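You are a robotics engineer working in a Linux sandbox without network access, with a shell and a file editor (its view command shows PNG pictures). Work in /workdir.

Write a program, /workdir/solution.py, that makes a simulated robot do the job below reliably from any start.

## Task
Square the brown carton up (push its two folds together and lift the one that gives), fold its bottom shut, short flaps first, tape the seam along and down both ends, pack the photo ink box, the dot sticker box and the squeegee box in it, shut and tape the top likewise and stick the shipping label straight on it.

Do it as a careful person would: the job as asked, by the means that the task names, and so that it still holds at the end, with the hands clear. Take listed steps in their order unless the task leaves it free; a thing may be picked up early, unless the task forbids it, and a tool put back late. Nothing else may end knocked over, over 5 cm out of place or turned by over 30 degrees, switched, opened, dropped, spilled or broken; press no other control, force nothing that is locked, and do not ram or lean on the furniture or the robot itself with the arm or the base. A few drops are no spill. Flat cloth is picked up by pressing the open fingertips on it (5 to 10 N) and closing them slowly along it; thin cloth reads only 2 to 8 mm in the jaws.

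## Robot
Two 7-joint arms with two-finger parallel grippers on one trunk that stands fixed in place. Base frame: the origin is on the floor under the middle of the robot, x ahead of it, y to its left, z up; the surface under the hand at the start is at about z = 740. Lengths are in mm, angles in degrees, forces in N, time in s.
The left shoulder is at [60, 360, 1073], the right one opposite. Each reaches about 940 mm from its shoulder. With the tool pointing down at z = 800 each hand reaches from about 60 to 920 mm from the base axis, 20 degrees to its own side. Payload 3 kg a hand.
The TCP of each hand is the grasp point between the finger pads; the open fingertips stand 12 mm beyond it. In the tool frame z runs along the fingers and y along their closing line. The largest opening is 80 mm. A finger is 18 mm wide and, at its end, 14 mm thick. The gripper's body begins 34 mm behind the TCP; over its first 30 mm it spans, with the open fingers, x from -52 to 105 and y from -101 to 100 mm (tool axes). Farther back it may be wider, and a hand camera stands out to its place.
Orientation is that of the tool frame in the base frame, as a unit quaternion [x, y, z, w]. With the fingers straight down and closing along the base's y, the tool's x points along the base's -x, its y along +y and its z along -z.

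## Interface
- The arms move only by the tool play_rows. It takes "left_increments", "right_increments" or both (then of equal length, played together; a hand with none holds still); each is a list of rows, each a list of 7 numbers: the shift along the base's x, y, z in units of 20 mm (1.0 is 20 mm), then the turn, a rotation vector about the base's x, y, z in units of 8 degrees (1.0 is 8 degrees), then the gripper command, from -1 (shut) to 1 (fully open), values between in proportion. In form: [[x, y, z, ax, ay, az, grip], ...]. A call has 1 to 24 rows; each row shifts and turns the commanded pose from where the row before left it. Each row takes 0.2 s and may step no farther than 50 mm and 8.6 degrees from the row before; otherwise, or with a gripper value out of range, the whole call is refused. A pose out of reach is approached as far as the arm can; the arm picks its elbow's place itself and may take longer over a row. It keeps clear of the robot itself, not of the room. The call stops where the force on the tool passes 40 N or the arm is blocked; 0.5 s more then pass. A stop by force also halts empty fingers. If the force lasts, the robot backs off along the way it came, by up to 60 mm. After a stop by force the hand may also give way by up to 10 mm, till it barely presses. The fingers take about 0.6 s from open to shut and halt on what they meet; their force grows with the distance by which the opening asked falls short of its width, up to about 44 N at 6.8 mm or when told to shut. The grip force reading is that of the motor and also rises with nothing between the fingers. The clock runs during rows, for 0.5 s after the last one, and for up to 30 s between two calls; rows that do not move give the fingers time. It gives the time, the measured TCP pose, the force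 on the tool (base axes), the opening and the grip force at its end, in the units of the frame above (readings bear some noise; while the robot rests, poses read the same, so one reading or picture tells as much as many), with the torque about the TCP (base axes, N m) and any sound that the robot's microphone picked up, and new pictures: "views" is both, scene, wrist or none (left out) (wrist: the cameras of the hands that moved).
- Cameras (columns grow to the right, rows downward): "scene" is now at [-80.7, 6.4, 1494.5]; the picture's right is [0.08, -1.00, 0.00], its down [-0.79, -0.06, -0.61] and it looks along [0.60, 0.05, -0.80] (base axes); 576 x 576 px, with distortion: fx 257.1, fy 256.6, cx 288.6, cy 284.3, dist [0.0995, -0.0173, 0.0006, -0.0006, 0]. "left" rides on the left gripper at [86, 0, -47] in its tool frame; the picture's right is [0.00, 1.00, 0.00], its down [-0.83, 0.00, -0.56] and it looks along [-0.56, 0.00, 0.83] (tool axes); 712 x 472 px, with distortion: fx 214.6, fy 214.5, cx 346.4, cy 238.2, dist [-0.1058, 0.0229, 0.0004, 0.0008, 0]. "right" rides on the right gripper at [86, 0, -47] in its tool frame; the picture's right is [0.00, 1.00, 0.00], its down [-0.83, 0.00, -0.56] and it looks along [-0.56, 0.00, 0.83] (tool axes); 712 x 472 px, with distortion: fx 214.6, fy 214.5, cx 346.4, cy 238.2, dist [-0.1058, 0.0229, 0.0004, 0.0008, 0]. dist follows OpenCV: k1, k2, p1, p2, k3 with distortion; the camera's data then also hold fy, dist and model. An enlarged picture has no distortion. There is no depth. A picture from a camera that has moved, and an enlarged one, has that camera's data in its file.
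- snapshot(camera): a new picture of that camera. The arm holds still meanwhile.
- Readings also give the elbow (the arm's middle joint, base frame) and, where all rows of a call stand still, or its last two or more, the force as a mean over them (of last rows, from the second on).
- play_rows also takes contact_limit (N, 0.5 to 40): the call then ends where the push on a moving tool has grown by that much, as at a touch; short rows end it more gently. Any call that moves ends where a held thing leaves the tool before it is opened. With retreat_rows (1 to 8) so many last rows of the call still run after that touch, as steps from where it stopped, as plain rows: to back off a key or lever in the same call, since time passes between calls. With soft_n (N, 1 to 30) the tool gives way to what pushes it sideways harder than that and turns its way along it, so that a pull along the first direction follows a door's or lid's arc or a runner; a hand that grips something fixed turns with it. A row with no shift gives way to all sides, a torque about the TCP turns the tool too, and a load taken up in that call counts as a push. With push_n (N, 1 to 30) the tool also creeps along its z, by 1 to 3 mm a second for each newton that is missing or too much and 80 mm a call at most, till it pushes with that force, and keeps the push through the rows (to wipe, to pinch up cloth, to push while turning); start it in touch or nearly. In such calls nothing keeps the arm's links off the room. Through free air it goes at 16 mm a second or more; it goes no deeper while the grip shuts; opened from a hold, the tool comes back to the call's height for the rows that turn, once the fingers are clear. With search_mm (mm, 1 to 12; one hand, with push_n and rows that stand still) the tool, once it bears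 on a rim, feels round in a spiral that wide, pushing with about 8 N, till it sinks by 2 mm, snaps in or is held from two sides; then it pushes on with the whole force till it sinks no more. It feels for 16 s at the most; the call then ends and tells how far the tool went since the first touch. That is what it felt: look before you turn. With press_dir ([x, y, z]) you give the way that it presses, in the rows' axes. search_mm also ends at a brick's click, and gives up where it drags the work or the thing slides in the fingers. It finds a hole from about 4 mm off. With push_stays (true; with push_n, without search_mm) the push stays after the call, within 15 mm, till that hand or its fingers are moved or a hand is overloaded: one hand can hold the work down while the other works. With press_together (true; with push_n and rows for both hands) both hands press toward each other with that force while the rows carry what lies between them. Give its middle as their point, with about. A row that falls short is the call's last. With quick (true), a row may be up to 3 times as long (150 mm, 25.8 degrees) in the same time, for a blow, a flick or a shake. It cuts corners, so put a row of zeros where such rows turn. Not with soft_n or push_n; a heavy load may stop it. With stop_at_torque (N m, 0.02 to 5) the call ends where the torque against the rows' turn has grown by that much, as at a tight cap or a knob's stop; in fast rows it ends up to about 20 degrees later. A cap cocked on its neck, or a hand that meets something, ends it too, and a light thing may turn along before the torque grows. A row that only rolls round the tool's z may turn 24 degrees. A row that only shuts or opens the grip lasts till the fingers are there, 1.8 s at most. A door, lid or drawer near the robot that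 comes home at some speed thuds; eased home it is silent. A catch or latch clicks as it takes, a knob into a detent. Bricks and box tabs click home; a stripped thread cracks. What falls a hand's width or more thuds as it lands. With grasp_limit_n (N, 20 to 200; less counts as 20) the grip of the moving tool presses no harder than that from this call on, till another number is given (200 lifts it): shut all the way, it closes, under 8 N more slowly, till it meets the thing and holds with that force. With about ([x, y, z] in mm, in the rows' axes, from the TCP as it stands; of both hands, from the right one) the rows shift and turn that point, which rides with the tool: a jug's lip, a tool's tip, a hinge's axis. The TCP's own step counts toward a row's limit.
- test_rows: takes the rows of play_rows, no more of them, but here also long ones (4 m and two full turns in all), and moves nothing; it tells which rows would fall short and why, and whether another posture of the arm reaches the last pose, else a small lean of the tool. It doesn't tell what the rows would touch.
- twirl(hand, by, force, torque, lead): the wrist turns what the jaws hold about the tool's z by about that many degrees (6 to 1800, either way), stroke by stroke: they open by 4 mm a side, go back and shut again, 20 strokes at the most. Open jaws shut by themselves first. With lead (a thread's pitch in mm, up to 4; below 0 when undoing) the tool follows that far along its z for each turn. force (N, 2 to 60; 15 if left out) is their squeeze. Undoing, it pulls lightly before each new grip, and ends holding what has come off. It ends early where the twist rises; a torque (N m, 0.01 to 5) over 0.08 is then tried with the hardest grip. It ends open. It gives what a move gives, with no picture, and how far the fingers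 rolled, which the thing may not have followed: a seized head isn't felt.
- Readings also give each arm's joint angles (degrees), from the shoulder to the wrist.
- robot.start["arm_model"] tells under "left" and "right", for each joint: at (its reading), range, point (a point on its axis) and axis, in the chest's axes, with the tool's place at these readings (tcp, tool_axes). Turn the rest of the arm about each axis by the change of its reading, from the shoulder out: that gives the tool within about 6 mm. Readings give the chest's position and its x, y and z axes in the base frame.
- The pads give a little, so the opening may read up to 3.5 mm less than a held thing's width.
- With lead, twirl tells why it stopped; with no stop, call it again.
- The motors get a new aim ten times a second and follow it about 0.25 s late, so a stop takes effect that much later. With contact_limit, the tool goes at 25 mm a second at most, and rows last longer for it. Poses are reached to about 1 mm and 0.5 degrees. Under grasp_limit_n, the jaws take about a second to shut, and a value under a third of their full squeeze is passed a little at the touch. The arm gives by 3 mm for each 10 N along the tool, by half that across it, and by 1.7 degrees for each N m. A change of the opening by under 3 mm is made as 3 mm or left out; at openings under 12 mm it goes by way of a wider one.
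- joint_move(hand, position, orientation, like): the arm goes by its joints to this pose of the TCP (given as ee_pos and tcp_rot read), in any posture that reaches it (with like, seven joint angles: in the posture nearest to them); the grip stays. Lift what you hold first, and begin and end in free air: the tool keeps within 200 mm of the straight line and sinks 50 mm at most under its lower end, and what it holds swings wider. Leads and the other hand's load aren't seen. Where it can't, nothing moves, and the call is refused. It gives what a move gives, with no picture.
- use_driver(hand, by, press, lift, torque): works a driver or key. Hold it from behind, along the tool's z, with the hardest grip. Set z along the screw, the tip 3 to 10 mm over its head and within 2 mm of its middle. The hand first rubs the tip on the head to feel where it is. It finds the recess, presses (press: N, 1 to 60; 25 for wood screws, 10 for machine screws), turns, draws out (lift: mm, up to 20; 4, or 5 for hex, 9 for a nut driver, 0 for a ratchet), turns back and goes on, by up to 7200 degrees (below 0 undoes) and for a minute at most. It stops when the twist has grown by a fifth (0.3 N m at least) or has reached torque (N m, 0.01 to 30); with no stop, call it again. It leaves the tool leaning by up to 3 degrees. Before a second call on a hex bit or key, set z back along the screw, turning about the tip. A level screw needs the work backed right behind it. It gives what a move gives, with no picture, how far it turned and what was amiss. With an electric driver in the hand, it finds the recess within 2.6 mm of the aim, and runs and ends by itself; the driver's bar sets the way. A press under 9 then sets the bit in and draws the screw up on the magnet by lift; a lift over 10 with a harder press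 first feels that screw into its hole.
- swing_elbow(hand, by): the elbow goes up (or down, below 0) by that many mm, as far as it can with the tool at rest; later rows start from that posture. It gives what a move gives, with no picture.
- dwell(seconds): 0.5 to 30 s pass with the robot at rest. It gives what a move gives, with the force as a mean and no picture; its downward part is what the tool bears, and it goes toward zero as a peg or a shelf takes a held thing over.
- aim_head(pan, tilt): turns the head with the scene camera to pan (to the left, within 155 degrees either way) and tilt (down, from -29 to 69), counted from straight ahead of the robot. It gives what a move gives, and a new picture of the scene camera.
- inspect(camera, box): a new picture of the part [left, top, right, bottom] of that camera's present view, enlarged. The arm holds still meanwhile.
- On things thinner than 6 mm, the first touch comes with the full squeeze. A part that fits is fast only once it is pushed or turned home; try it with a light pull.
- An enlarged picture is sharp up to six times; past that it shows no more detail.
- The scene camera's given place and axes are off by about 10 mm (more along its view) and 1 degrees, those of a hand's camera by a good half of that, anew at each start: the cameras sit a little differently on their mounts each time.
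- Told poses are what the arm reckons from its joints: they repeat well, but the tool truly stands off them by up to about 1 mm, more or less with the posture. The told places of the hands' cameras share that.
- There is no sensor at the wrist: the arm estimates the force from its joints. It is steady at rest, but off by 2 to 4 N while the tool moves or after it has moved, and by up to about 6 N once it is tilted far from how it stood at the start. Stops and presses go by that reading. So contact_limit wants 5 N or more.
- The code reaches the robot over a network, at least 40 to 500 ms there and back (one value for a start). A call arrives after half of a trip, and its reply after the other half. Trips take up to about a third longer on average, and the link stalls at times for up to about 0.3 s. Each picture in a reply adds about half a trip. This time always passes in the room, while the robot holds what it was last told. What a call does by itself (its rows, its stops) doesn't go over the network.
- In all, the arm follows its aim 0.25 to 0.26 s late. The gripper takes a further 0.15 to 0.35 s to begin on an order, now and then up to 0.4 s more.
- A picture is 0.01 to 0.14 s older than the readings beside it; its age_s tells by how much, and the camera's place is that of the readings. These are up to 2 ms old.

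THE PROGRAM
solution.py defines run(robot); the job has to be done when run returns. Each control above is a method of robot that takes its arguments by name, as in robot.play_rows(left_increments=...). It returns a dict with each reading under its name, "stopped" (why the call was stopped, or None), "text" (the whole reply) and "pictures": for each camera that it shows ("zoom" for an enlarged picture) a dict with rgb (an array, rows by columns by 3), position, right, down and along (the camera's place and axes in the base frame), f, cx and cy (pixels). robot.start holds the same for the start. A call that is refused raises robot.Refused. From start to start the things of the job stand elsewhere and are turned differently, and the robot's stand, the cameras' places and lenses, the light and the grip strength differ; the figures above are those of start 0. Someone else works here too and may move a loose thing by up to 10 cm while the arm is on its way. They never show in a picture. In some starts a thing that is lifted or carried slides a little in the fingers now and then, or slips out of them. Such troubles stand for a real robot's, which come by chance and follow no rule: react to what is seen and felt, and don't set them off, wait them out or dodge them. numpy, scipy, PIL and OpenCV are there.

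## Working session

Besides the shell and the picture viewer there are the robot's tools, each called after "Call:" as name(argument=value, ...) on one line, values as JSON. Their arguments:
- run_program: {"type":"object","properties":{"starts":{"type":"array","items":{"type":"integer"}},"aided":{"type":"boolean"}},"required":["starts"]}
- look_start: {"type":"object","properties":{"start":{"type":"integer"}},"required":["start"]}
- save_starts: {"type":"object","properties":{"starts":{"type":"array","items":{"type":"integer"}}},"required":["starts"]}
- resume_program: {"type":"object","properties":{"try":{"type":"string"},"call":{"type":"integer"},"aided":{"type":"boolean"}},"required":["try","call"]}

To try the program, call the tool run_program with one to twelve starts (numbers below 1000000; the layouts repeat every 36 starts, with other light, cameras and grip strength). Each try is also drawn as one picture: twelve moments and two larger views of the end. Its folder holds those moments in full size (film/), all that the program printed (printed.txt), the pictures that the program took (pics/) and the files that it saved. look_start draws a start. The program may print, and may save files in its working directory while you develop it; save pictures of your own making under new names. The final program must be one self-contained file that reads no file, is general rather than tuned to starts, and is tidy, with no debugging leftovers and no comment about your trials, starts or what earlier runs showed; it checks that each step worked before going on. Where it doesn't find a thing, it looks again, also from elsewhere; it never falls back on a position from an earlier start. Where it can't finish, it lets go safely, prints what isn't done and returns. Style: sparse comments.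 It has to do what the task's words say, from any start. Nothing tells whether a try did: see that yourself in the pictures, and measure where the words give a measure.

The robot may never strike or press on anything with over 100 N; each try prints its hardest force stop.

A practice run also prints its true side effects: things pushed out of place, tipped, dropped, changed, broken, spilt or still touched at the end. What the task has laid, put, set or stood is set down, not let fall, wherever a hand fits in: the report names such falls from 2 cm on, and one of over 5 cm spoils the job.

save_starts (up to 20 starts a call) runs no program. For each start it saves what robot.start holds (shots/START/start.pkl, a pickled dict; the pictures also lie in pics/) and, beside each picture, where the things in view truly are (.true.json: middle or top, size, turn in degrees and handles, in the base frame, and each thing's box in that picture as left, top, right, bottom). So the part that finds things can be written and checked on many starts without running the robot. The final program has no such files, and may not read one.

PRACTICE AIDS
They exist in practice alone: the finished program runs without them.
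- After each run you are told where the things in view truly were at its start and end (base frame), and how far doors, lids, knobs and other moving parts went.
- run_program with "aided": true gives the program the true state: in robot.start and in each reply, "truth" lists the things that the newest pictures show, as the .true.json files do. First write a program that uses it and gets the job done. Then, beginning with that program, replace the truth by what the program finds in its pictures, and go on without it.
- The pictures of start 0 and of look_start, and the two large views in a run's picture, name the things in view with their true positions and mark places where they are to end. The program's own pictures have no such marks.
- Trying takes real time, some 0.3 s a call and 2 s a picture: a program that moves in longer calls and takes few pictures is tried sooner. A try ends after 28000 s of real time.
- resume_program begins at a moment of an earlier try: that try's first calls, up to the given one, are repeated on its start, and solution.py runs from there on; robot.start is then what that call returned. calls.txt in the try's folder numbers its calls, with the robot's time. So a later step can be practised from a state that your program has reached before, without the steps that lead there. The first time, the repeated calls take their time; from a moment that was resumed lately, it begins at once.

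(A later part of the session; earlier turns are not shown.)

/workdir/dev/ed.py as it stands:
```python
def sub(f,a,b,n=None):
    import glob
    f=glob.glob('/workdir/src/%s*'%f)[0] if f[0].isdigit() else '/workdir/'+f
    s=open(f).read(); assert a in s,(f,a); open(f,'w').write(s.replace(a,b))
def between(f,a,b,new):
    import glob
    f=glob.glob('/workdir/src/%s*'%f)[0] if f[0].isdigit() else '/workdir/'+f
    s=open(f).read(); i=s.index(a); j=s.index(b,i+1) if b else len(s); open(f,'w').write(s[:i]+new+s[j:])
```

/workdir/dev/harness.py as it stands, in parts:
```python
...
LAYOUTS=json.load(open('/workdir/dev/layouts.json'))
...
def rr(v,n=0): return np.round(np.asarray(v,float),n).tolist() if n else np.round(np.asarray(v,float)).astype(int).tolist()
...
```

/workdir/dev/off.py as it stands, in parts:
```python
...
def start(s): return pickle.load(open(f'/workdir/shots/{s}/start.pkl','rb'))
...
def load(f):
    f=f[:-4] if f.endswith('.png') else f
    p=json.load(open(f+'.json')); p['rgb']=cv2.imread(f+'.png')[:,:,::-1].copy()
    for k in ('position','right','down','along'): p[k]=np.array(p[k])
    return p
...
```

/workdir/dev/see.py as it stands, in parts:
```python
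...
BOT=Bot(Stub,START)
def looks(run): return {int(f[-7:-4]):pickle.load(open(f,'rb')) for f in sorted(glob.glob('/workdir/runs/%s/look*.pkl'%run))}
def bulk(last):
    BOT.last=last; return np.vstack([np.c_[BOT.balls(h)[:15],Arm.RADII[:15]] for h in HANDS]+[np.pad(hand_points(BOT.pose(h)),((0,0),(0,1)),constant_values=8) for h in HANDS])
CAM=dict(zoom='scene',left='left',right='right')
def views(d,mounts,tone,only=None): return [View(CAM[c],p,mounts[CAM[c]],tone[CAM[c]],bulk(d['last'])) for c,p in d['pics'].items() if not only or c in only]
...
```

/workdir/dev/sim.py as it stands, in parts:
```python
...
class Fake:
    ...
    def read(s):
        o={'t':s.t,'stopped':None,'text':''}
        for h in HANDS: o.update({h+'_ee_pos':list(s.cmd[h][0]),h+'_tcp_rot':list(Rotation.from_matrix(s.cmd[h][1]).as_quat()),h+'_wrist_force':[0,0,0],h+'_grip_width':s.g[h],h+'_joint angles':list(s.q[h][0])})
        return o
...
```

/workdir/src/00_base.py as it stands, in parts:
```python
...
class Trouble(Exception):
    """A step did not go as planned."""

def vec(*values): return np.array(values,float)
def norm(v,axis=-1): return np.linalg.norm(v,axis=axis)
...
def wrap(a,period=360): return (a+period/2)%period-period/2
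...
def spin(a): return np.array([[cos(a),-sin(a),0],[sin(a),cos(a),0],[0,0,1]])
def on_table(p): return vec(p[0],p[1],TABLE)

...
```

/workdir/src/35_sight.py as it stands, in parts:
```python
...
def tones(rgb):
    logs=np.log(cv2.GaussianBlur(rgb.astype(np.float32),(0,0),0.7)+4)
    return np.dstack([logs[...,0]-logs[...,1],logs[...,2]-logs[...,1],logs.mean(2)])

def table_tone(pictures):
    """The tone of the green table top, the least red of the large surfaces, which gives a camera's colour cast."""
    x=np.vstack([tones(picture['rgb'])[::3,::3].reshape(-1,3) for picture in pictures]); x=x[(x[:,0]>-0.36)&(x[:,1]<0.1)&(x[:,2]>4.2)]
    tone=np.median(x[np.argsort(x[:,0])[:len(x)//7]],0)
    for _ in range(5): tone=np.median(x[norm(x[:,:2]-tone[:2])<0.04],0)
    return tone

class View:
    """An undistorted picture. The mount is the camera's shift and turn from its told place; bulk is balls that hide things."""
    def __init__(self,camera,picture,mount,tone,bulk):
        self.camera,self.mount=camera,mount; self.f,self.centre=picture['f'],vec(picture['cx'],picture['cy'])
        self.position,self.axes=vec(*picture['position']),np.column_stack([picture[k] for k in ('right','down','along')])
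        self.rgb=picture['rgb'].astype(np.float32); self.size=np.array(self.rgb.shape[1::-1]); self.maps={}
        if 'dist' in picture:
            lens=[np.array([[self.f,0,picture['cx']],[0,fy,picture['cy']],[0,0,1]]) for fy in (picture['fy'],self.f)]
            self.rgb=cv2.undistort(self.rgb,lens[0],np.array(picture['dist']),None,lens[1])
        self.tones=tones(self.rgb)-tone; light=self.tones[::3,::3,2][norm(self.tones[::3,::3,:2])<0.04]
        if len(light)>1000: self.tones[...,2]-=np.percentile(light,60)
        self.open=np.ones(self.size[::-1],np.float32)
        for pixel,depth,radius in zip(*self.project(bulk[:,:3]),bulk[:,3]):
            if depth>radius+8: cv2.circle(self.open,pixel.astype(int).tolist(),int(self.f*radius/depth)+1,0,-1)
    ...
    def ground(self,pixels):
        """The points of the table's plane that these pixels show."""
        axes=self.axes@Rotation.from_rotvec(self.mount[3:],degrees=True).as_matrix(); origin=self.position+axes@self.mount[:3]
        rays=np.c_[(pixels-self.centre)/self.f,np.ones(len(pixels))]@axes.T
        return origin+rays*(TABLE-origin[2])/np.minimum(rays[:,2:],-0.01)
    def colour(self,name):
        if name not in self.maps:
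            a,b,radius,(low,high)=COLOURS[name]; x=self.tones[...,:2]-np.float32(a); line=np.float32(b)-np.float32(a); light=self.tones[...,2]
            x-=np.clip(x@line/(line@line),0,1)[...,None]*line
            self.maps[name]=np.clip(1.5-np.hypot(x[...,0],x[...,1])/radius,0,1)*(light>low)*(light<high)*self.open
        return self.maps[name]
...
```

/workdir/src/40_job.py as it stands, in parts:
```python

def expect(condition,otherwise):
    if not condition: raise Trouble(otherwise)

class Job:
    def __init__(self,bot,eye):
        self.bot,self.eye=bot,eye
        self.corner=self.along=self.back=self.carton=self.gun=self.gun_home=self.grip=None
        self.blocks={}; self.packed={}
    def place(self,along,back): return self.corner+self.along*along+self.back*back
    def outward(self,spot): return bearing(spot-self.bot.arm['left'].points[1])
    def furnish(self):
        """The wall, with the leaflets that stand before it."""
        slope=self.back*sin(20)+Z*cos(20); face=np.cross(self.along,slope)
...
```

View /workdir/start0/pics/000_scene.png

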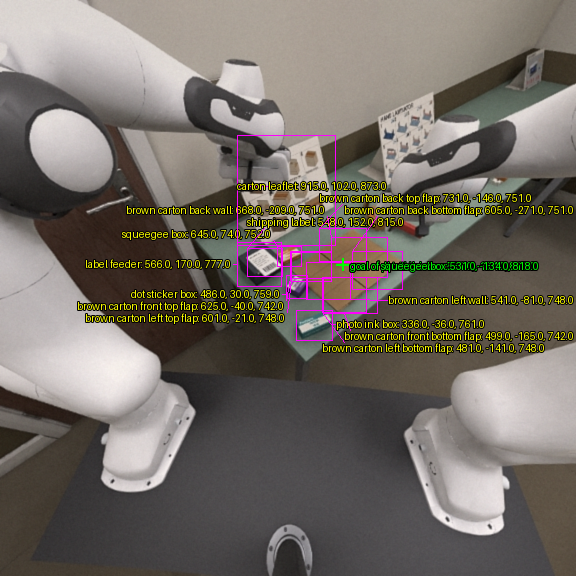

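```bash
cd /workdir; ls shots | tr '\n' ' '; ls runs/068_start56 | head -80 | tr '\n' ' '; ls runs/*/cal.pkl; python3 -c "
import json
L=json.load(open('dev/layouts.json'))
for i,l in enumerate(L): print(i,{k:[round(x) for x in v] for k,v in l.items() if isinstance(v,list)})
" | sed 's/[ :]//g' | tr -d "'" | head -40; cat runs/068_start56/printed.txt; df -h /workdir | tail -1
```

```text
0 1 10 11 12 13 14 15 16 17 18 19 2 20 21 22 23 24 25 26 27 28 29 3 30 31 32 33 34 35 36 37 4 5 6 7 72 73 8 9 cal.pkl calls.txt dev.txt film film.png look007.pkl look008.pkl look015.pkl look018.pkl look024.pkl look031.pkl look039.pkl look054.pkl look058.pkl look070.pkl look077.pkl look088.pkl look092.pkl look105.pkl look110.pkl look116.pkl look124.pkl look132.pkl look137.pkl look144.pkl look146.pkl look149.pkl look157.pkl look161.pkl look173.pkl look206.pkl look212.pkl look224.pkl look229.pkl look241.pkl look253.pkl look258.pkl look263.pkl look273.pkl look281.pkl look286.pkl look291.pkl look301.pkl look309.pkl look314.pkl look318.pkl look328.pkl look336.pkl look340.pkl look346.pkl look351.pkl look360.pkl look366.pkl look374.pkl look379.pkl look386.pkl look388.pkl look391.pkl look401.pkl look435.pkl look437.pkl look441.pkl look449.pkl look452.pkl look458.pkl look470.pkl look473.pkl look501.pkl look504.pkl pics printed.txt solution.py step00.pkl step01.pkl step02.pkl step03.pkl step04.pkl step05.pkl step06.pkl step07.pkl runs/064_start12/cal.pkl
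runs/064_start18/cal.pkl
runs/064_start20/cal.pkl
runs/064_start22/cal.pkl
runs/064_start27/cal.pkl
runs/064_start3/cal.pkl
runs/064_start33/cal.pkl
runs/064_start5/cal.pkl
runs/067_start12/cal.pkl
runs/067_start18/cal.pkl
runs/067_start20/cal.pkl
runs/067_start27/cal.pkl
runs/067_start3/cal.pkl
runs/067_start31/cal.pkl
runs/068_start10/cal.pkl
runs/068_start48/cal.pkl
runs/068_start56/cal.pkl
runs/068_start67/cal.pkl
0{corner[205,-23,740],carton[562,-103,-45],ink[336,-36,-60],dot[486,30,152],squeegee[645,74,-53],feeder[566,170,-45],leaflet[915,102,-45],label[548,152,-45]}
1{corner[205,-165,740],carton[562,-244,-45],ink[346,-192,-134],dot[436,-50,-100],squeegee[716,-85,94],feeder[566,29,-45],leaflet[915,-40,-45],label[548,11,-45]}
2{corner[205,-165,740],carton[534,-262,-37],ink[348,-157,-78],dot[427,-90,-114],squeegee[703,-93,-72],feeder[565,12,-26],leaflet[908,-17,-46],label[554,-11,-26]}
3{corner[240,83,740],carton[618,-17,-68],ink[508,138,-166],dot[474,251,-147],squeegee[850,36,-173],feeder[604,304,-30],label[591,281,-30]}
4{corner[240,-59,740],carton[587,-132,-54],ink[363,-42,-38],dot[506,60,25],squeegee[764,16,126],feeder[602,135,-45],leaflet[950,66,-45],label[583,117,-45]}
5{corner[205,-94,740],carton[563,-90,-42],ink[356,-49,55],dot[460,61,-20],squeegee[743,-20,-47],feeder[583,136,-36],leaflet[908,34,-41],label[567,115,-36]}
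6{corner[311,12,740],carton[604,-95,-44],ink[432,16,93],dot[552,124,172],squeegee[866,18,-105],feeder[671,217,-60],label[649,204,-60]}
7{corner[205,-23,740],carton[483,-106,-40],ink[365,-7,-144],dot[433,83,-111],squeegee[760,4,-94],feeder[561,158,-43],leaflet[878,145,-46],gun[874,-339,50],label[543,139,-43]}
8{corner[205,-94,740],carton[580,-214,-42],ink[360,-126,-172],dot[400,-9,21],squeegee[706,-51,166],feeder[551,81,-38],label[535,61,-38]}
9{corner[346,-23,740],carton[657,-140,-48],ink[499,-35,-75],dot[592,29,93],squeegee[781,81,50],feeder[663,137,-41],label[646,117,-41]}
10{corner[240,12,740],carton[589,-86,-34],ink[396,7,-3],dot[491,92,-148],squeegee[697,97,-144],feeder[642,243,-39],leaflet[950,137,-45],label[625,223,-39]}
11{corner[240,-129,740],carton[556,-262,-35],ink[376,-172,101],dot[457,-87,86],squeegee[833,-196,113],feeder[566,28,-54],leaflet[910,35,-42],label[545,13,-54]}
12{corner[276,-94,740],carton[642,-204,-61],ink[452,-116,68],dot[507,-3,-69],squeegee[777,-19,-43],feeder[631,74,-53],leaflet[965,49,-47],label[610,59,-53]}
13{corner[205,-94,740],carton[574,-197,-32],ink[353,-72,-25],dot[478,19,85],squeegee[673,-3,-132],feeder[570,115,-32],label[556,93,-32]}
14{corner[276,-23,740],carton[648,-103,-63],ink[462,-1,-90],dot[573,70,-59],squeegee[880,-22,-61],feeder[639,212,-50],gun[945,-339,50],label[619,195,-50]}
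15{corner[205,-23,740],carton[549,-109,-39],ink[365,-23,148],dot[438,81,-99],squeegee[769,-6,4],feeder[603,207,-45],gun[874,-339,50],label[585,189,-45]}
16{corner[205,-23,740],carton[550,-135,-32],ink[315,33,53],dot[417,12,106],squeegee[743,-14,22],feeder[526,136,-65],leaflet[858,117,-43],label[502,124,-65]}
17{corner[205,-23,740],carton[565,-118,-66],ink[369,-17,94],dot[497,52,131],squeegee[764,-43,0],feeder[562,156,-45],leaflet[884,136,-45],label[544,138,-45]}
18{corner[240,12,740],carton[605,-71,-62],ink[395,13,122],dot[477,98,-124],squeegee[806,-17,-115],feeder[627,241,-40],label[610,221,-40]}
19{corner[240,12,740],carton[596,-118,-35],ink[474,72,33],dot[357,20,110],squeegee[751,55,123],feeder[572,164,-46],leaflet[893,172,-46],label[553,146,-46]}
20{corner[311,-129,740],carton[622,-246,-43],ink[447,-147,131],dot[570,-47,140],squeegee[825,-72,-166],feeder[637,65,-39],label[620,45,-39]}
21{corner[276,-94,740],carton[612,-200,-19],ink[406,-89,-36],dot[471,-14,-93],squeegee[762,15,-37],feeder[587,69,-53],label[567,53,-53]}
22{corner[205,-94,740],carton[577,-193,-13],ink[391,-97,136],dot[446,-31,-55],squeegee[671,3,-31],feeder[534,72,-49],leaflet[924,13,-41],label[515,55,-49]}
23{corner[276,-94,740],carton[656,-191,-48],ink[433,-88,-64],dot[549,-51,-82],squeegee[851,-87,-89],feeder[661,70,-78],leaflet[982,44,-45],label[635,64,-78]}
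24{corner[311,-59,740],carton[627,-188,-21],ink[432,-26,31],dot[569,20,69],squeegee[808,-34,112],feeder[732,111,-43],label[715,92,-43]}
25{corner[276,-94,740],carton[601,-195,-21],ink[435,-88,-175],dot[497,-7,-141],squeegee[783,-46,122],feeder[627,120,-57],label[605,106,-57]}
26{corner[240,-129,740],carton[575,-238,-39],ink[389,-152,-53],dot[455,-40,-112],squeegee[726,-73,-102],feeder[619,53,-15],label[613,28,-15]}
27{corner[240,-59,740],carton[603,-143,-48],ink[435,-25,118],dot[511,52,-71],squeegee[744,18,84],feeder[619,164,-49],label[600,147,-49]}
28{corner[276,-94,740],carton[651,-181,-34],ink[415,-105,-53],dot[540,5,28],squeegee[768,-9,27],feeder[646,88,-28],label[634,65,-28]}
29{corner[240,-59,740],carton[642,-120,-51],ink[415,-67,-93],dot[514,-15,-129],squeegee[713,69,84],feeder[562,117,-43],label[544,98,-43]}
30{corner[240,-129,740],carton[598,-209,-45],ink[434,-140,-49],dot[474,40,60],squeegee[771,-83,123],feeder[602,64,-45],leaflet[950,-4,-45],label[583,46,-45]}
31{corner[276,-94,740],carton[639,-196,-53],ink[411,-91,-116],dot[568,0,3],squeegee[860,-94,19],feeder[642,111,-52],label[621,95,-52]}
32{corner[240,-129,740],carton[629,-244,-63],ink[434,-94,-57],dot[543,-47,-68],squeegee[811,-106,-145],feeder[643,49,-38],leaflet[929,27,-43],label[627,28,-38]}
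33{corner[240,-129,740],ink[363,-91,-132],dot[496,-101,130],squeegee[798,-127,-40],feeder[602,64,-45],label[583,46,-45],carton[598,-208,-45]}
34{corner[276,-94,740],carton[616,-167,-65],ink[431,-51,-148],dot[540,7,127],squeegee[816,-87,84],feeder[677,70,-42],label[659,50,-42]}
35{corner[205,47,740],carton[577,-63,-22],ink[331,43,-90],dot[476,154,85],squeegee[658,134,-54],feeder[563,287,-45],gun[874,-268,50],label[545,268,-45]}
last step 22 t 757.4 real 1438
/dev/vda        252G  4.6G   77G   6% /
```

```bash
cd /workdir; export OMP_NUM_THREADS=1 OPENBLAS_NUM_THREADS=1
cat >> src/35_sight.py <<'EOF'

def table_corner(view):
    """The table's nearest corner and the direction of the edge that runs from it to the right."""
    green=cv2.morphologyEx((view.colour('table')>0.5).astype(np.uint8),cv2.MORPH_OPEN,np.ones((3,3)))
    _,patches,sizes,_=cv2.connectedComponentsWithStats(green); green*=sizes[patches,cv2.CC_STAT_AREA]>green.sum()/50
    points=view.ground(np.argwhere(green)[:,::-1]); expect(len(points)>500,'the table is not in view')
    points=points[norm(points-points[norm(points).argmin()])<620]
    yaw=wrap(cv2.minAreaRect(points[:,:2].astype(np.float32))[2]+45,90)-45
    return on_table(spin(yaw)@np.percentile(points@spin(yaw),0.3,0)),yaw
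EOF
cat > /tmp/t1.py <<'EOF'
exec(open('/workdir/dev/see.py').read())
for n in sorted(map(int,os.listdir('/workdir/shots'))):
    S=pickle.load(open('/workdir/shots/%d/start.pkl'%n,'rb')); p=S['pictures']['scene']
    tone=table_tone([dict(rgb=p['rgb'][170:400,200:430])])
    v=View('scene',p,np.zeros(6),tone,bulk(S)); c,y=table_corner(v); L=LAYOUTS[n%36]
    print(n,S['head pan, tilt'],np.round(tone,2).tolist(),np.round(table_tone([p]),2).tolist(),(c-L['corner'])[:2]@spin(-45)[:2,:2],round(y,1))
EOF
python3 /tmp/t1.py
```

```text
0 [4.4, 52.7] [-0.10000000149011612, -0.09000000357627869, 4.760000228881836] [0.03999999910593033, -0.03999999910593033, 5.090000152587891] [-5.7  0.7] -45.8
1 [-5.3, 50.6] [-0.07999999821186066, -0.14000000059604645, 4.909999847412109] [0.05000000074505806, -0.05000000074505806, 5.139999866485596] [10.4 16.7] -44.9
2 [-12.0, 50.4] [-0.14000000059604645, -0.05999999865889549, 4.809999942779541] [0.0, 0.019999999552965164, 5.150000095367432] [11.  17.4] -45.2
3 [6.5, 46.3] [-0.11999999731779099, -0.10999999940395355, 4.820000171661377] [0.019999999552965164, -0.019999999552965164, 5.110000133514404] [ 4.6 19.6] -45.9
4 [-7.8, 50.4] [-0.12999999523162842, -0.07999999821186066, 4.860000133514404] [0.009999999776482582, 0.0, 5.199999809265137] [21.2 25.9] -45.2
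5 [2.2, 55.9] [-0.12999999523162842, -0.10000000149011612, 5.03000020980835] [-0.11999999731779099, -0.10000000149011612, 5.110000133514404] [15.6 31.8] -45.5
6 [-5.5, 45.7] [-0.14000000059604645, -0.07999999821186066, 4.900000095367432] [-0.009999999776482582, 0.009999999776482582, 5.130000114440918] [16.4 -2.6] -45.1
7 [-0.2, 57.6] [-0.23000000417232513, -0.05000000074505806, 4.900000095367432] [-0.09000000357627869, 0.03999999910593033, 5.159999847412109] [15.9 12.6] -44.7
8 [-5.8, 53.4] [-0.17000000178813934, -0.03999999910593033, 4.989999771118164] [-0.029999999329447746, 0.05000000074505806, 4.630000114440918] [23.3 44.3] -46.7
9 [-0.3, 49.4] [-0.14000000059604645, -0.09000000357627869, 4.739999771118164] [0.009999999776482582, -0.009999999776482582, 5.130000114440918] [-20.4  20.3] -45.3
10 [0.7, 50.7] [-0.18000000715255737, -0.09000000357627869, 4.920000076293945] [-0.03999999910593033, -0.0, 5.150000095367432] [26.1 29.6] -46.0
11 [-7.0, 47.5] [-0.11999999731779099, -0.11999999731779099, 4.949999809265137] [-0.11999999731779099, -0.11999999731779099, 4.929999828338623] [-12.2   8.9] -44.7
12 [-8.5, 45.3] [-0.10999999940395355, -0.07000000029802322, 4.989999771118164] [0.019999999552965164, 0.009999999776482582, 5.179999828338623] [ 2.1 31.4] -45.2
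13 [-8.4, 55.3] [-0.07000000029802322, -0.10000000149011612, 4.889999866485596] [0.05999999865889549, -0.019999999552965164, 4.989999771118164] [ 7.6 26.9] -44.3
14 [-6.7, 45.4] [-0.17000000178813934, -0.05000000074505806, 4.96999979019165] [-0.029999999329447746, 0.029999999329447746, 5.210000038146973] [ -5.  -10.5] -45.7
15 [7.6, 51.2] [-0.09000000357627869, -0.10999999940395355, 4.800000190734863] [-0.09000000357627869, -0.10999999940395355, 4.829999923706055] [13.7 16.4] -45.7
16 [-7.5, 51.7] [-0.10000000149011612, -0.09000000357627869, 4.900000095367432] [0.03999999910593033, 0.0, 5.099999904632568] [-11.8   4.8] -44.5
17 [-6.2, 56.8] [-0.12999999523162842, -0.09000000357627869, 4.869999885559082] [0.009999999776482582, 0.0, 5.159999847412109] [ 0.4 25.7] -45.6
18 [-2.2, 55.2] [-0.07000000029802322, -0.10000000149011612, 4.869999885559082] [0.05999999865889549, -0.009999999776482582, 5.099999904632568] [ 8.7 24.5] -44.1
19 [-3.4, 47.9] [-0.09000000357627869, -0.09000000357627869, 4.869999885559082] [0.05000000074505806, -0.009999999776482582, 5.099999904632568] [ 5.6 27.4] -45.3
20 [-10.1, 43.3] [-0.11999999731779099, -0.09000000357627869, 4.960000038146973] [0.009999999776482582, -0.0, 5.139999866485596] [-16.3  10.3] -46.1
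21 [-11.9, 46.4] [-0.17000000178813934, -0.03999999910593033, 4.989999771118164] [-0.029999999329447746, 0.029999999329447746, 5.199999809265137] [-2.4 26.9] -44.5
22 [2.2, 50.4] [-0.10999999940395355, -0.09000000357627869, 4.900000095367432] [0.019999999552965164, -0.0, 5.119999885559082] [-5.2  0.4] -44.2
23 [-14.2, 51.9] [-0.10999999940395355, -0.10000000149011612, 4.849999904632568] [0.029999999329447746, -0.019999999552965164, 5.059999942779541] [17.2  8.1] -45.6
24 [-10.0, 55.0] [-0.14000000059604645, -0.07000000029802322, 4.860000133514404] [0.0, 0.0, 5.119999885559082] [ 4.4 12.4] -44.7
25 [-4.7, 48.3] [-0.10999999940395355, -0.03999999910593033, 4.960000038146973] [0.019999999552965164, 0.029999999329447746, 5.210000038146973] [11.9 40.3] -44.5
26 [-6.5, 53.4] [-0.14000000059604645, -0.09000000357627869, 4.96999979019165] [-0.009999999776482582, 0.0, 5.139999866485596] [ 4.9 25.1] -43.6
27 [2.6, 42.4] [-0.11999999731779099, -0.03999999910593033, 4.889999866485596] [-0.11999999731779099, -0.05000000074505806, 4.880000114440918] [-10.5  -5.8] -44.3
28 [-15.3, 55.8] [0.009999999776482582, -0.14000000059604645, 4.940000057220459] [0.009999999776482582, -0.05999999865889549, 5.519999980926514] [ 3.5 19.2] -46.6
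29 [-0.3, 60.0] [-0.07999999821186066, -0.10000000149011612, 4.800000190734863] [0.05000000074505806, -0.019999999552965164, 5.119999885559082] [ 1.5 18.6] -44.0
30 [-3.1, 58.5] [-0.14000000059604645, -0.07999999821186066, 4.820000171661377] [0.0, -0.0, 5.170000076293945] [-14.9  -1.1] -45.4
31 [4.0, 46.3] [-0.07999999821186066, -0.14000000059604645, 4.820000171661377] [0.05000000074505806, -0.03999999910593033, 5.170000076293945] [ 3.9 13. ] -45.2
32 [-8.8, 52.0] [-0.12999999523162842, -0.10999999940395355, 4.920000076293945] [0.009999999776482582, -0.019999999552965164, 5.159999847412109] [-5.4 25.9] -45.7
33 [-5.8, 49.9] [-0.11999999731779099, -0.09000000357627869, 4.96999979019165] [0.0, 0.0, 5.170000076293945] [-1.8 11.4] -44.9
34 [5.9, 54.5] [-0.10999999940395355, -0.09000000357627869, 4.570000171661377] [0.03999999910593033, -0.0, 4.96999979019165] [ 5.6 12.9] -46.7
35 [1.4, 51.6] [-0.09000000357627869, -0.12999999523162842, 4.909999847412109] [-0.09000000357627869, -0.11999999731779099, 4.920000076293945] [-12.8   7.1] -44.7
36 [0.6, 54.4] [-0.12999999523162842, -0.10000000149011612, 4.940000057220459] [0.0, -0.009999999776482582, 5.159999847412109] [ 5.9 21.5] -45.3
37 [-22.9, 46.8] [-0.10999999940395355, -0.07000000029802322, 5.0] [0.019999999552965164, 0.019999999552965164, 5.130000114440918] [7.1 0.4] -47.1
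72 [-3.5, 51.3] [-0.17000000178813934, -0.019999999552965164, 4.840000152587891] [-0.07999999821186066, -0.009999999776482582, 4.78000020980835] [11.7  6.7] -44.9
73 [-9.1, 47.9] [-0.14000000059604645, -0.10000000149011612, 4.730000019073486] [0.009999999776482582, -0.019999999552965164, 5.059999942779541] [-6.3 17.5] -44.8
```

```bash
cd /workdir; export OMP_NUM_THREADS=1 OPENBLAS_NUM_THREADS=1
cat > /tmp/t1.py <<'EOF'
exec(open('/workdir/dev/see.py').read())
def tt(picture,frac=30):
    x=tones(cv2.blur(picture['rgb'],(5,5)))[::3,::3].reshape(-1,3); x=x[(x[:,0]>-0.36)&(x[:,1]<0.1)&(x[:,2]>4.2)]
    tone=np.median(x[np.argsort(x[:,0])[:len(x)//frac]],0)
    for _ in range(5): tone=np.median(x[norm(x[:,:2]-tone[:2])<0.04],0)
    return tone
o=[]
for n in sorted(map(int,os.listdir('/workdir/shots'))):
    S=pickle.load(open('/workdir/shots/%d/start.pkl'%n,'rb')); p=S['pictures']['scene']
    a=table_tone([dict(rgb=p['rgb'][170:400,200:430])]); o.append('%d:%s'%(n,rr(100*(tt(p)-a))))
print(*o)
for f in sorted(glob.glob('/workdir/runs/*/cal.pkl')):
    run=f.split('/')[3]; m,tone=pickle.load(open(f,'rb')); o=[]
    for g in sorted(glob.glob('/workdir/runs/%s/look*.pkl'%run))[:6]:
        d=pickle.load(open(g,'rb'))
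        if d['tag'] in('aside','survey'): o+=['%s%s%s'%(d['tag'][0],c[0],rr(100*(tt(p)-tone[CAM[c]]))) for c,p in d['pics'].items()]
    print(run,*[x.replace(' ','') for x in o])
EOF
python3 /tmp/t1.py
```

```text
0:[0, 0, -1] 1:[0, 0, -3] 2:[0, 0, -3] 3:[0, 0, 0] 4:[0, 0, -4] 5:[0, 0, 7] 6:[0, 0, -3] 7:[0, 0, 3] 8:[0, 0, -3] 9:[0, 0, -2] 10:[0, 0, 1] 11:[0, 0, -2] 12:[0, 0, -6] 13:[0, 0, -3] 14:[0, 0, -2] 15:[0, 0, 2] 16:[0, 0, -3] 17:[0, 0, -1] 18:[0, 0, -5] 19:[0, 0, -2] 20:[0, 0, -3] 21:[0, 0, -4] 22:[0, 0, -1] 23:[0, 0, -4] 24:[0, 0, -1] 25:[0, 0, -1] 26:[0, 0, -4] 27:[0, 0, -1] 28:[-1, 14, 61] 29:[0, 0, -4] 30:[0, 0, -2] 31:[0, 0, -3] 32:[0, 0, -2] 33:[0, 0, -4] 34:[0, 0, 1] 35:[0, 0, 1] 36:[0, 0, -1] 37:[0, 0, -3] 72:[0, 0, -3] 73:[0, 0, -2]
064_start12 az[0,0,0] al[0,1,10] ar[0,0,-4] sl[0,0,-1] sl[0,0,1] sr[0,0,7] sr[0,0,-4]
064_start18 az[0,0,2] al[1,1,-6] ar[0,0,13] sl[0,0,-5] sl[0,0,8] sr[0,0,2] sr[0,0,-1]
064_start20 az[0,0,0] al[0,0,0] ar[0,0,0]
064_start22 az[0,0,-1] al[1,0,7] ar[0,0,-13] sl[0,0,0] sl[0,0,0] sr[0,0,1] sr[0,0,-3]
064_start27 az[0,0,0] al[1,1,2] ar[0,0,0] sl[0,0,4] sl[0,0,-4] sr[0,0,-1] sr[0,0,1]
064_start3 az[0,0,2] al[1,1,6] ar[0,0,4] sl[0,0,-4] sl[0,0,5] sr[0,0,-1] sr[0,0,0]
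064_start33 az[0,0,0] al[1,1,13] ar[0,0,-2] sl[0,0,1] sl[0,0,-2] sr[0,0,-2] sr[0,0,6]
064_start5 az[0,0,2] al[1,0,3] ar[0,-1,0] sl[0,0,-2] sl[0,0,1] sr[0,0,1] sr[0,0,-1]
067_start12 az[0,0,0] al[0,1,10] ar[0,0,-5] sl[0,0,-1] sl[0,0,1] sr[0,0,0] sr[0,0,0]
067_start18 az[0,0,2] al[1,1,-6] ar[0,0,12] sl[0,0,-5] sl[0,0,8] sr[0,0,3] sr[0,0,-2]
067_start20 az[0,0,0] al[0,0,0] ar[0,0,7] sr[0,0,4] sr[0,0,-7]
067_start27 az[0,0,0] al[1,1,7] ar[0,0,0] sl[0,0,0] sl[0,0,0] sr[0,0,-1] sr[0,0,1]
067_start3 az[0,0,2] al[1,1,5] ar[0,0,4] sl[0,0,-4] sl[0,0,6] sr[0,0,-1] sr[0,0,0]
067_start31 az[0,0,3] al[1,1,9] ar[0,0,1] sl[0,0,-1] sl[0,0,2] sr[0,0,-1] sr[0,0,1]
068_start10 az[0,0,3] al[0,1,7] ar[0,0,-2] sl[0,0,1] sl[0,0,-2] sr[0,0,1] sr[0,0,-1]
068_start48 az[0,0,0] al[0,0,7] ar[0,0,6] sl[0,0,1] sl[0,0,-1] sr[0,0,-1] sr[0,0,1]
068_start56 az[0,0,0] al[0,0,0] ar[0,0,5] sr[0,0,3] sr[0,0,-2]
068_start67 az[0,0,0] al[1,0,12] ar[0,0,2] sl[0,0,3] sl[0,0,-3] sr[0,0,3] sr[0,0,-4]
```

```bash
cd /workdir; python3 -c "
from PIL import Image
W=Image.new('RGB',(1152,576))
for i,n in enumerate((28,37)): W.paste(Image.open('shots/%d/pics/000_scene.png'%n),(i*576,0))
W.save('pics/m.png')"; ls shots/28/pics
```

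```text
000_left.json
000_left.png
000_left.true.json
000_right.json
000_right.png
000_right.true.json
000_scene.json
000_scene.png
000_scene.true.json
```

View /workdir/pics/m.png

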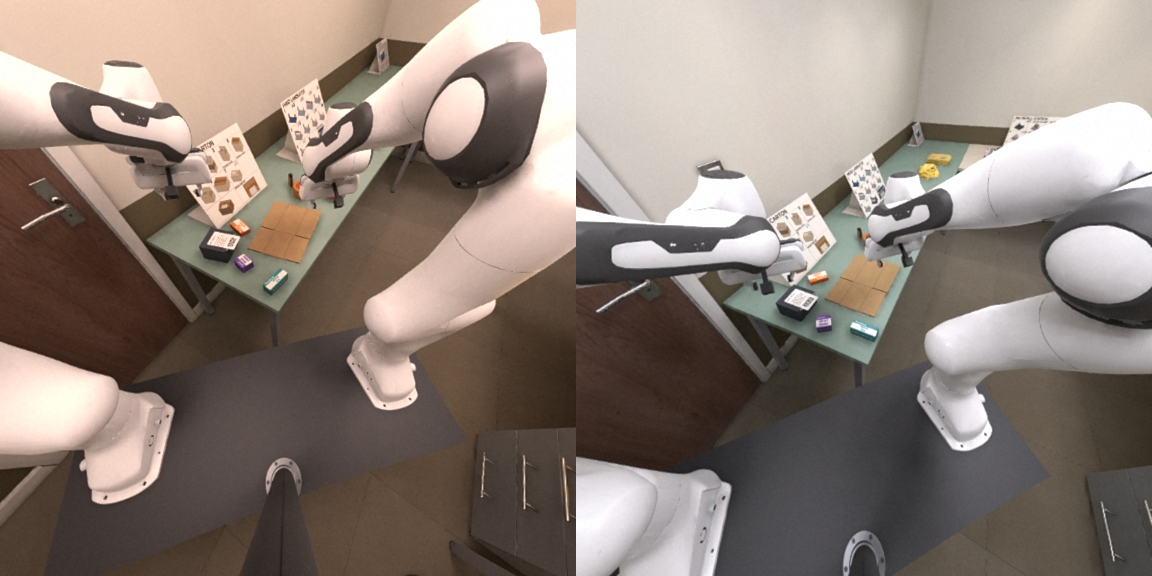

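```bash
cd /workdir; export OMP_NUM_THREADS=1 OPENBLAS_NUM_THREADS=1
mkdir -p old/ctx10 && cp -r src dev/harness.py old/ctx10/
cat > /tmp/e1.py <<'EOF'
exec(open('/workdir/dev/ed.py').read())
between('35','def table_tone','class View','''def table_tone(picture):
    """The tone of the green table top, the least red of the large surfaces, which gives a camera's colour cast."""
    rgb=cv2.blur(picture['rgb'],(5,5)); x=tones(rgb)[::3,::3][rgb[::3,::3].max(2)<235]; x=x[(x[:,0]>-0.4)&(x[:,1]<0.1)&(x[:,2]>4.1)]
    tone=np.median(x[np.argsort(x[:,0])[:len(x)//30]],0)
    for _ in range(5): tone=np.median(x[norm(x[:,:2]-tone[:2])<0.04],0)
    return tone

''')
sub('35',"""        self.open=np.ones(""","""        self.tones[(self.rgb.max(2)>250)&(self.rgb.min(2)>200),:2]=COLOURS['white'][0]
        self.open=np.ones(""")
sub('00','''def vec(''','''def expect(condition,otherwise):
    if not condition: raise Trouble(otherwise)

def vec(''')
between('40','\ndef expect','\nclass Job','')
EOF
python3 /tmp/e1.py
cat > /tmp/t1.py <<'EOF'
exec(open('/workdir/dev/see.py').read())
o=[]
for n in sorted(map(int,os.listdir('/workdir/shots'))):
    S=pickle.load(open('/workdir/shots/%d/start.pkl'%n,'rb')); p=S['pictures']['scene']
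    v=View('scene',p,np.zeros(6),table_tone(p),bulk(S)); c,y=table_corner(v); L=LAYOUTS[n%36]
    o.append('%d:%s%.1f'%(n,rr((c-L['corner'])[:2]@spin(-45)[:2,:2]),y+45))
print(*[x.replace(' ','') for x in o])
for f in sorted(glob.glob('/workdir/runs/*/cal.pkl')):
    run=f.split('/')[3]; m,tone=pickle.load(open(f,'rb')); o=[]
    d=pickle.load(open(sorted(glob.glob('/workdir/runs/%s/look*.pkl'%run))[0],'rb')); L=LAYOUTS[int(run.split('start')[1])%36]
    for v in views(d,m,tone,['zoom']):
        c,y=table_corner(v); o.append('%s%.1f'%(rr((c-L['corner'])[:2]@spin(-45)[:2,:2]),y+45))
    print(run,*o,end='; ')
EOF
python3 /tmp/t1.py
```

```text
0:[-6,1]-0.8 1:[10,16]0.1 2:[11,17]-0.2 3:[4,19]-0.8 4:[20,26]-0.3 5:[15,32]-0.7 6:[16,-3]-0.0 7:[16,11]0.4 8:[23,44]-1.7 9:[-21,20]-0.3 10:[24,30]-1.0 11:[-12,9]0.3 12:[2,31]-0.2 13:[8,26]0.8 14:[-5,-11]-0.7 15:[14,16]-0.6 16:[-12,5]0.5 17:[0,26]-0.6 18:[9,25]0.9 19:[6,27]-0.3 20:[-16,10]-1.1 21:[-2,27]0.5 22:[-5,-1]0.9 23:[17,8]-0.6 24:[4,12]0.3 25:[12,40]0.5 26:[5,25]1.4 27:[-11,-6]0.7 28:[3,19]-1.6 29:[1,18]1.0 30:[-15,-1]-0.4 31:[4,13]-0.2 32:[-5,26]-0.7 33:[-2,11]0.1 34:[5,14]-1.9 35:[-12,7]0.4 36:[5,22]-0.4 37:[7,1]-2.1 72:[12,7]0.1 73:[-5,16]0.4
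064_start12 [-1, 10]0.0; 064_start18 [2, 7]0.1; 064_start20 [-4, 13]-0.0; 064_start22 [0, 12]0.0; 064_start27 [1, 11]0.0; 064_start3 [4, 7]0.1; 064_start33 [-3, 12]-0.1; 064_start5 [-1, 12]0.0; 067_start12 [-1, 10]0.0; 067_start18 [2, 8]-0.0; 067_start20 [39, 73]0.1; 067_start27 [1, 11]-0.0; 067_start3 [4, 7]0.1; 067_start31 [-3, 12]-0.1; 068_start10 [1, 8]0.0; 068_start48 [-1, 13]-0.0; 068_start56 [-6, 11]0.1; 068_start67 [-2, 10]0.0; 
```

```bash
cd /workdir; tail -12 runs/067_start27/dev.txt | cut -c1-260; cat runs/067_start27/printed.txt; tail -3 runs/067_start27/calls.txt | cut -c1-300; ls runs/067_start27 | tr '\n' ' ' | cut -c1-100; ls runs/067_start27/film; grep -n "left the tool" runs/*/dev.txt | cut -c1-220
```

```text
156 play t219 tape:670 r[461, 65, 1090] e[0.4, 0.1, -0.0] F[0, 2, -7] M[0.22, -0.14, -0.16] w22.6 q[-62, 11, 117, 134, -104, 47, -100]  
157 play t220 tape:670 r[506, -15, 1189] e[0.9, 0.1, 0.1] F[-1, 1, -7] M[0.16, -0.03, -0.1] w22.0 q[-75, 38, 122, 136, -101, 43, -110] snap 
158 play t223 tape:670 r[604, -195, 1208] e[-0.2, -0.5, -0.8] F[-1, 1, -8] M[0.08, -0.07, -0.14] w22.0 q[-87, 56, 112, 133, -95, 30, -134]  
159 play t224 tape:671 l[636, -109, 959] e[0.5, 1.0, -0.1] F[1, 1, 2] M[-0.16, -0.04, -0.03] w0.0 q[-11, 72, 73, 73, -28, 68, -80]  
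160 play t226 tape:671 l[572, 4, 1033] e[-0.2, 0.4, -0.4] F[0, 2, 1] M[-0.43, -0.22, 0.17] w0.0 q[-38, 62, 85, 102, -24, 67, -78]  
== 8 tape call 160 real 495 inv [597.5, -180.0] yaw-61.0 sk87 [90, 90, 90, 90]
   plan 16 ('left', 'right') l:-25 r:j16
161 join t230 park_gun:675 r[810, -521, 1020] e[0.3, -0.6, -0.0] F[0, 2, -6] M[-0.54, 0.19, -0.02] w22.0 q[-54, 50, 54, 78, -14, 54, -60]  
162 join t231 park_gun:675 r[811, -520, 1019] e[0.8, -0.4, -0.3] F[1, 1, -6] M[-0.32, 0.14, 0.04] w22.0 q[-47, 45, 43, 78, -1, 53, -67]  
163 play t232 park_gun:675 r[809, -519, 1020] e[-0.7, 0.8, 0.1] F[2, 0, -6] M[-0.24, 0.22, 0.09] w22.0 q[-48, 44, 43, 79, -1, 53, -67]  
164 play t234 park_gun:676 r[861, -458, 880] e[-0.2, 0.5, 0.3] F[1, -1, -2] M[0.09, -0.12, 0.1] w0.0 q[-34, 61, 36, 69, -5, 43, -65]  stopped in row 6 (right hand): the held thing left the tool; the commanded pose is now the measured one
   carton inv [598.0, -181.0] yaw-61.0 sk87 [90, 90, 90, 90] | moved [0, -1] 0 tilt 90
ABORT 9 park_gun Trouble('stopped in row 6 (right hand): the held thing left the tool; the commanded pose is now the measured one') [('park_gun', 676), ('go', 212), ('sweep', 211), ('play', 206)]
last step 9 t 233.8 real 519
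165 233.9 s inspect
166 234.0 s snapshot
167 234.1 s snapshot
cal.pkl calls.txt dev.txt film film.png look007.pkl look008.pkl look011.pkl look014.pkl look019.pkl 
00_0s.png
01_19s.png
02_32s.png
03_49s.png
04_68s.png
05_89s.png
06_104s.png
07_128s.png
08_153s.png
09_182s.png
10_202s.png
11_234s.png
runs/059_start0/dev.txt:187:194 play t322 pack:648 r[485, 28, 952] F[0, 0, 1] w47.6 q[-10, 36, 62, 106, -35, 74, 4] thud stopped in row 3 (right hand): the held thing left the tool; the commanded pose is now the measured
runs/067_start27/dev.txt:148:164 play t234 park_gun:676 r[861, -458, 880] e[-0.2, 0.5, 0.3] F[1, -1, -2] M[0.09, -0.12, 0.1] w0.0 q[-34, 61, 36, 69, -5, 43, -65]  stopped in row 6 (right hand): the held thing left the to
```

```bash
cd /workdir; python3 -c "
from PIL import Image
import pickle,glob
d=pickle.load(open(sorted(glob.glob('runs/067_start27/look*.pkl'))[-1],'rb'))
print(d['truth'].get('red tape gun'))
W=Image.new('RGB',(1300,576))
W.paste(Image.open('runs/067_start27/film/11_234s.png').resize((576,576)),(0,0)); W.paste(Image.fromarray(d['pics']['right']['rgb']),(580,0))
W.save('pics/m.png')"; sed -n 180,190p runs/059_start0/dev.txt | cut -c1-200
```

```text
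{'name': 'red tape gun', 'centre': [977.0, -478.0, 768.0], 'size': [307.0, 125.0, 58.0], 'yaw': 67.0, 'tilt': 177, 'foot_top_z': [729.0, 806.0], 'handles': [[924.0, -557.0, 762.0]]}
187 play t312 pack:647 r[485, 28, 896] F[2, 1, 1] w79.6 q[-7, 41, 58, 108, -40, 69, 7]  
   dot sticker box moved [0, 0, 0] 0
190 play t314 pick:632 r[485, 29, 811] F[1, -1, 1] w79.6 q[-2, 49, 51, 107, -46, 63, 10]  
191 play t316 pick:632 r[485, 29, 776] F[1, 1, 2] w79.6 q[0, 52, 47, 106, -49, 60, 11]  
192 play t318 pick:632 r[486, 29, 776] F[0, 1, 2] w57.6 q[0, 52, 48, 106, -49, 60, 11]  
193 play t320 pick:632 r[485, 28, 896] F[1, 1, -2] w57.6 q[-7, 40, 57, 108, -39, 69, 7]  
   plan 13 ('left', 'right') l:-13 r:g30
194 play t322 pack:648 r[485, 28, 952] F[0, 0, 1] w47.6 q[-10, 36, 62, 106, -35, 74, 4] thud stopped in row 3 (right hand): the held thing left the tool; the commanded pose is now the measured one
   carton upr [579.5, -226.0] yaw-55.0 sk92 [-62, -62, -63, -60] | moved [0, 0] 0 tilt 90
```

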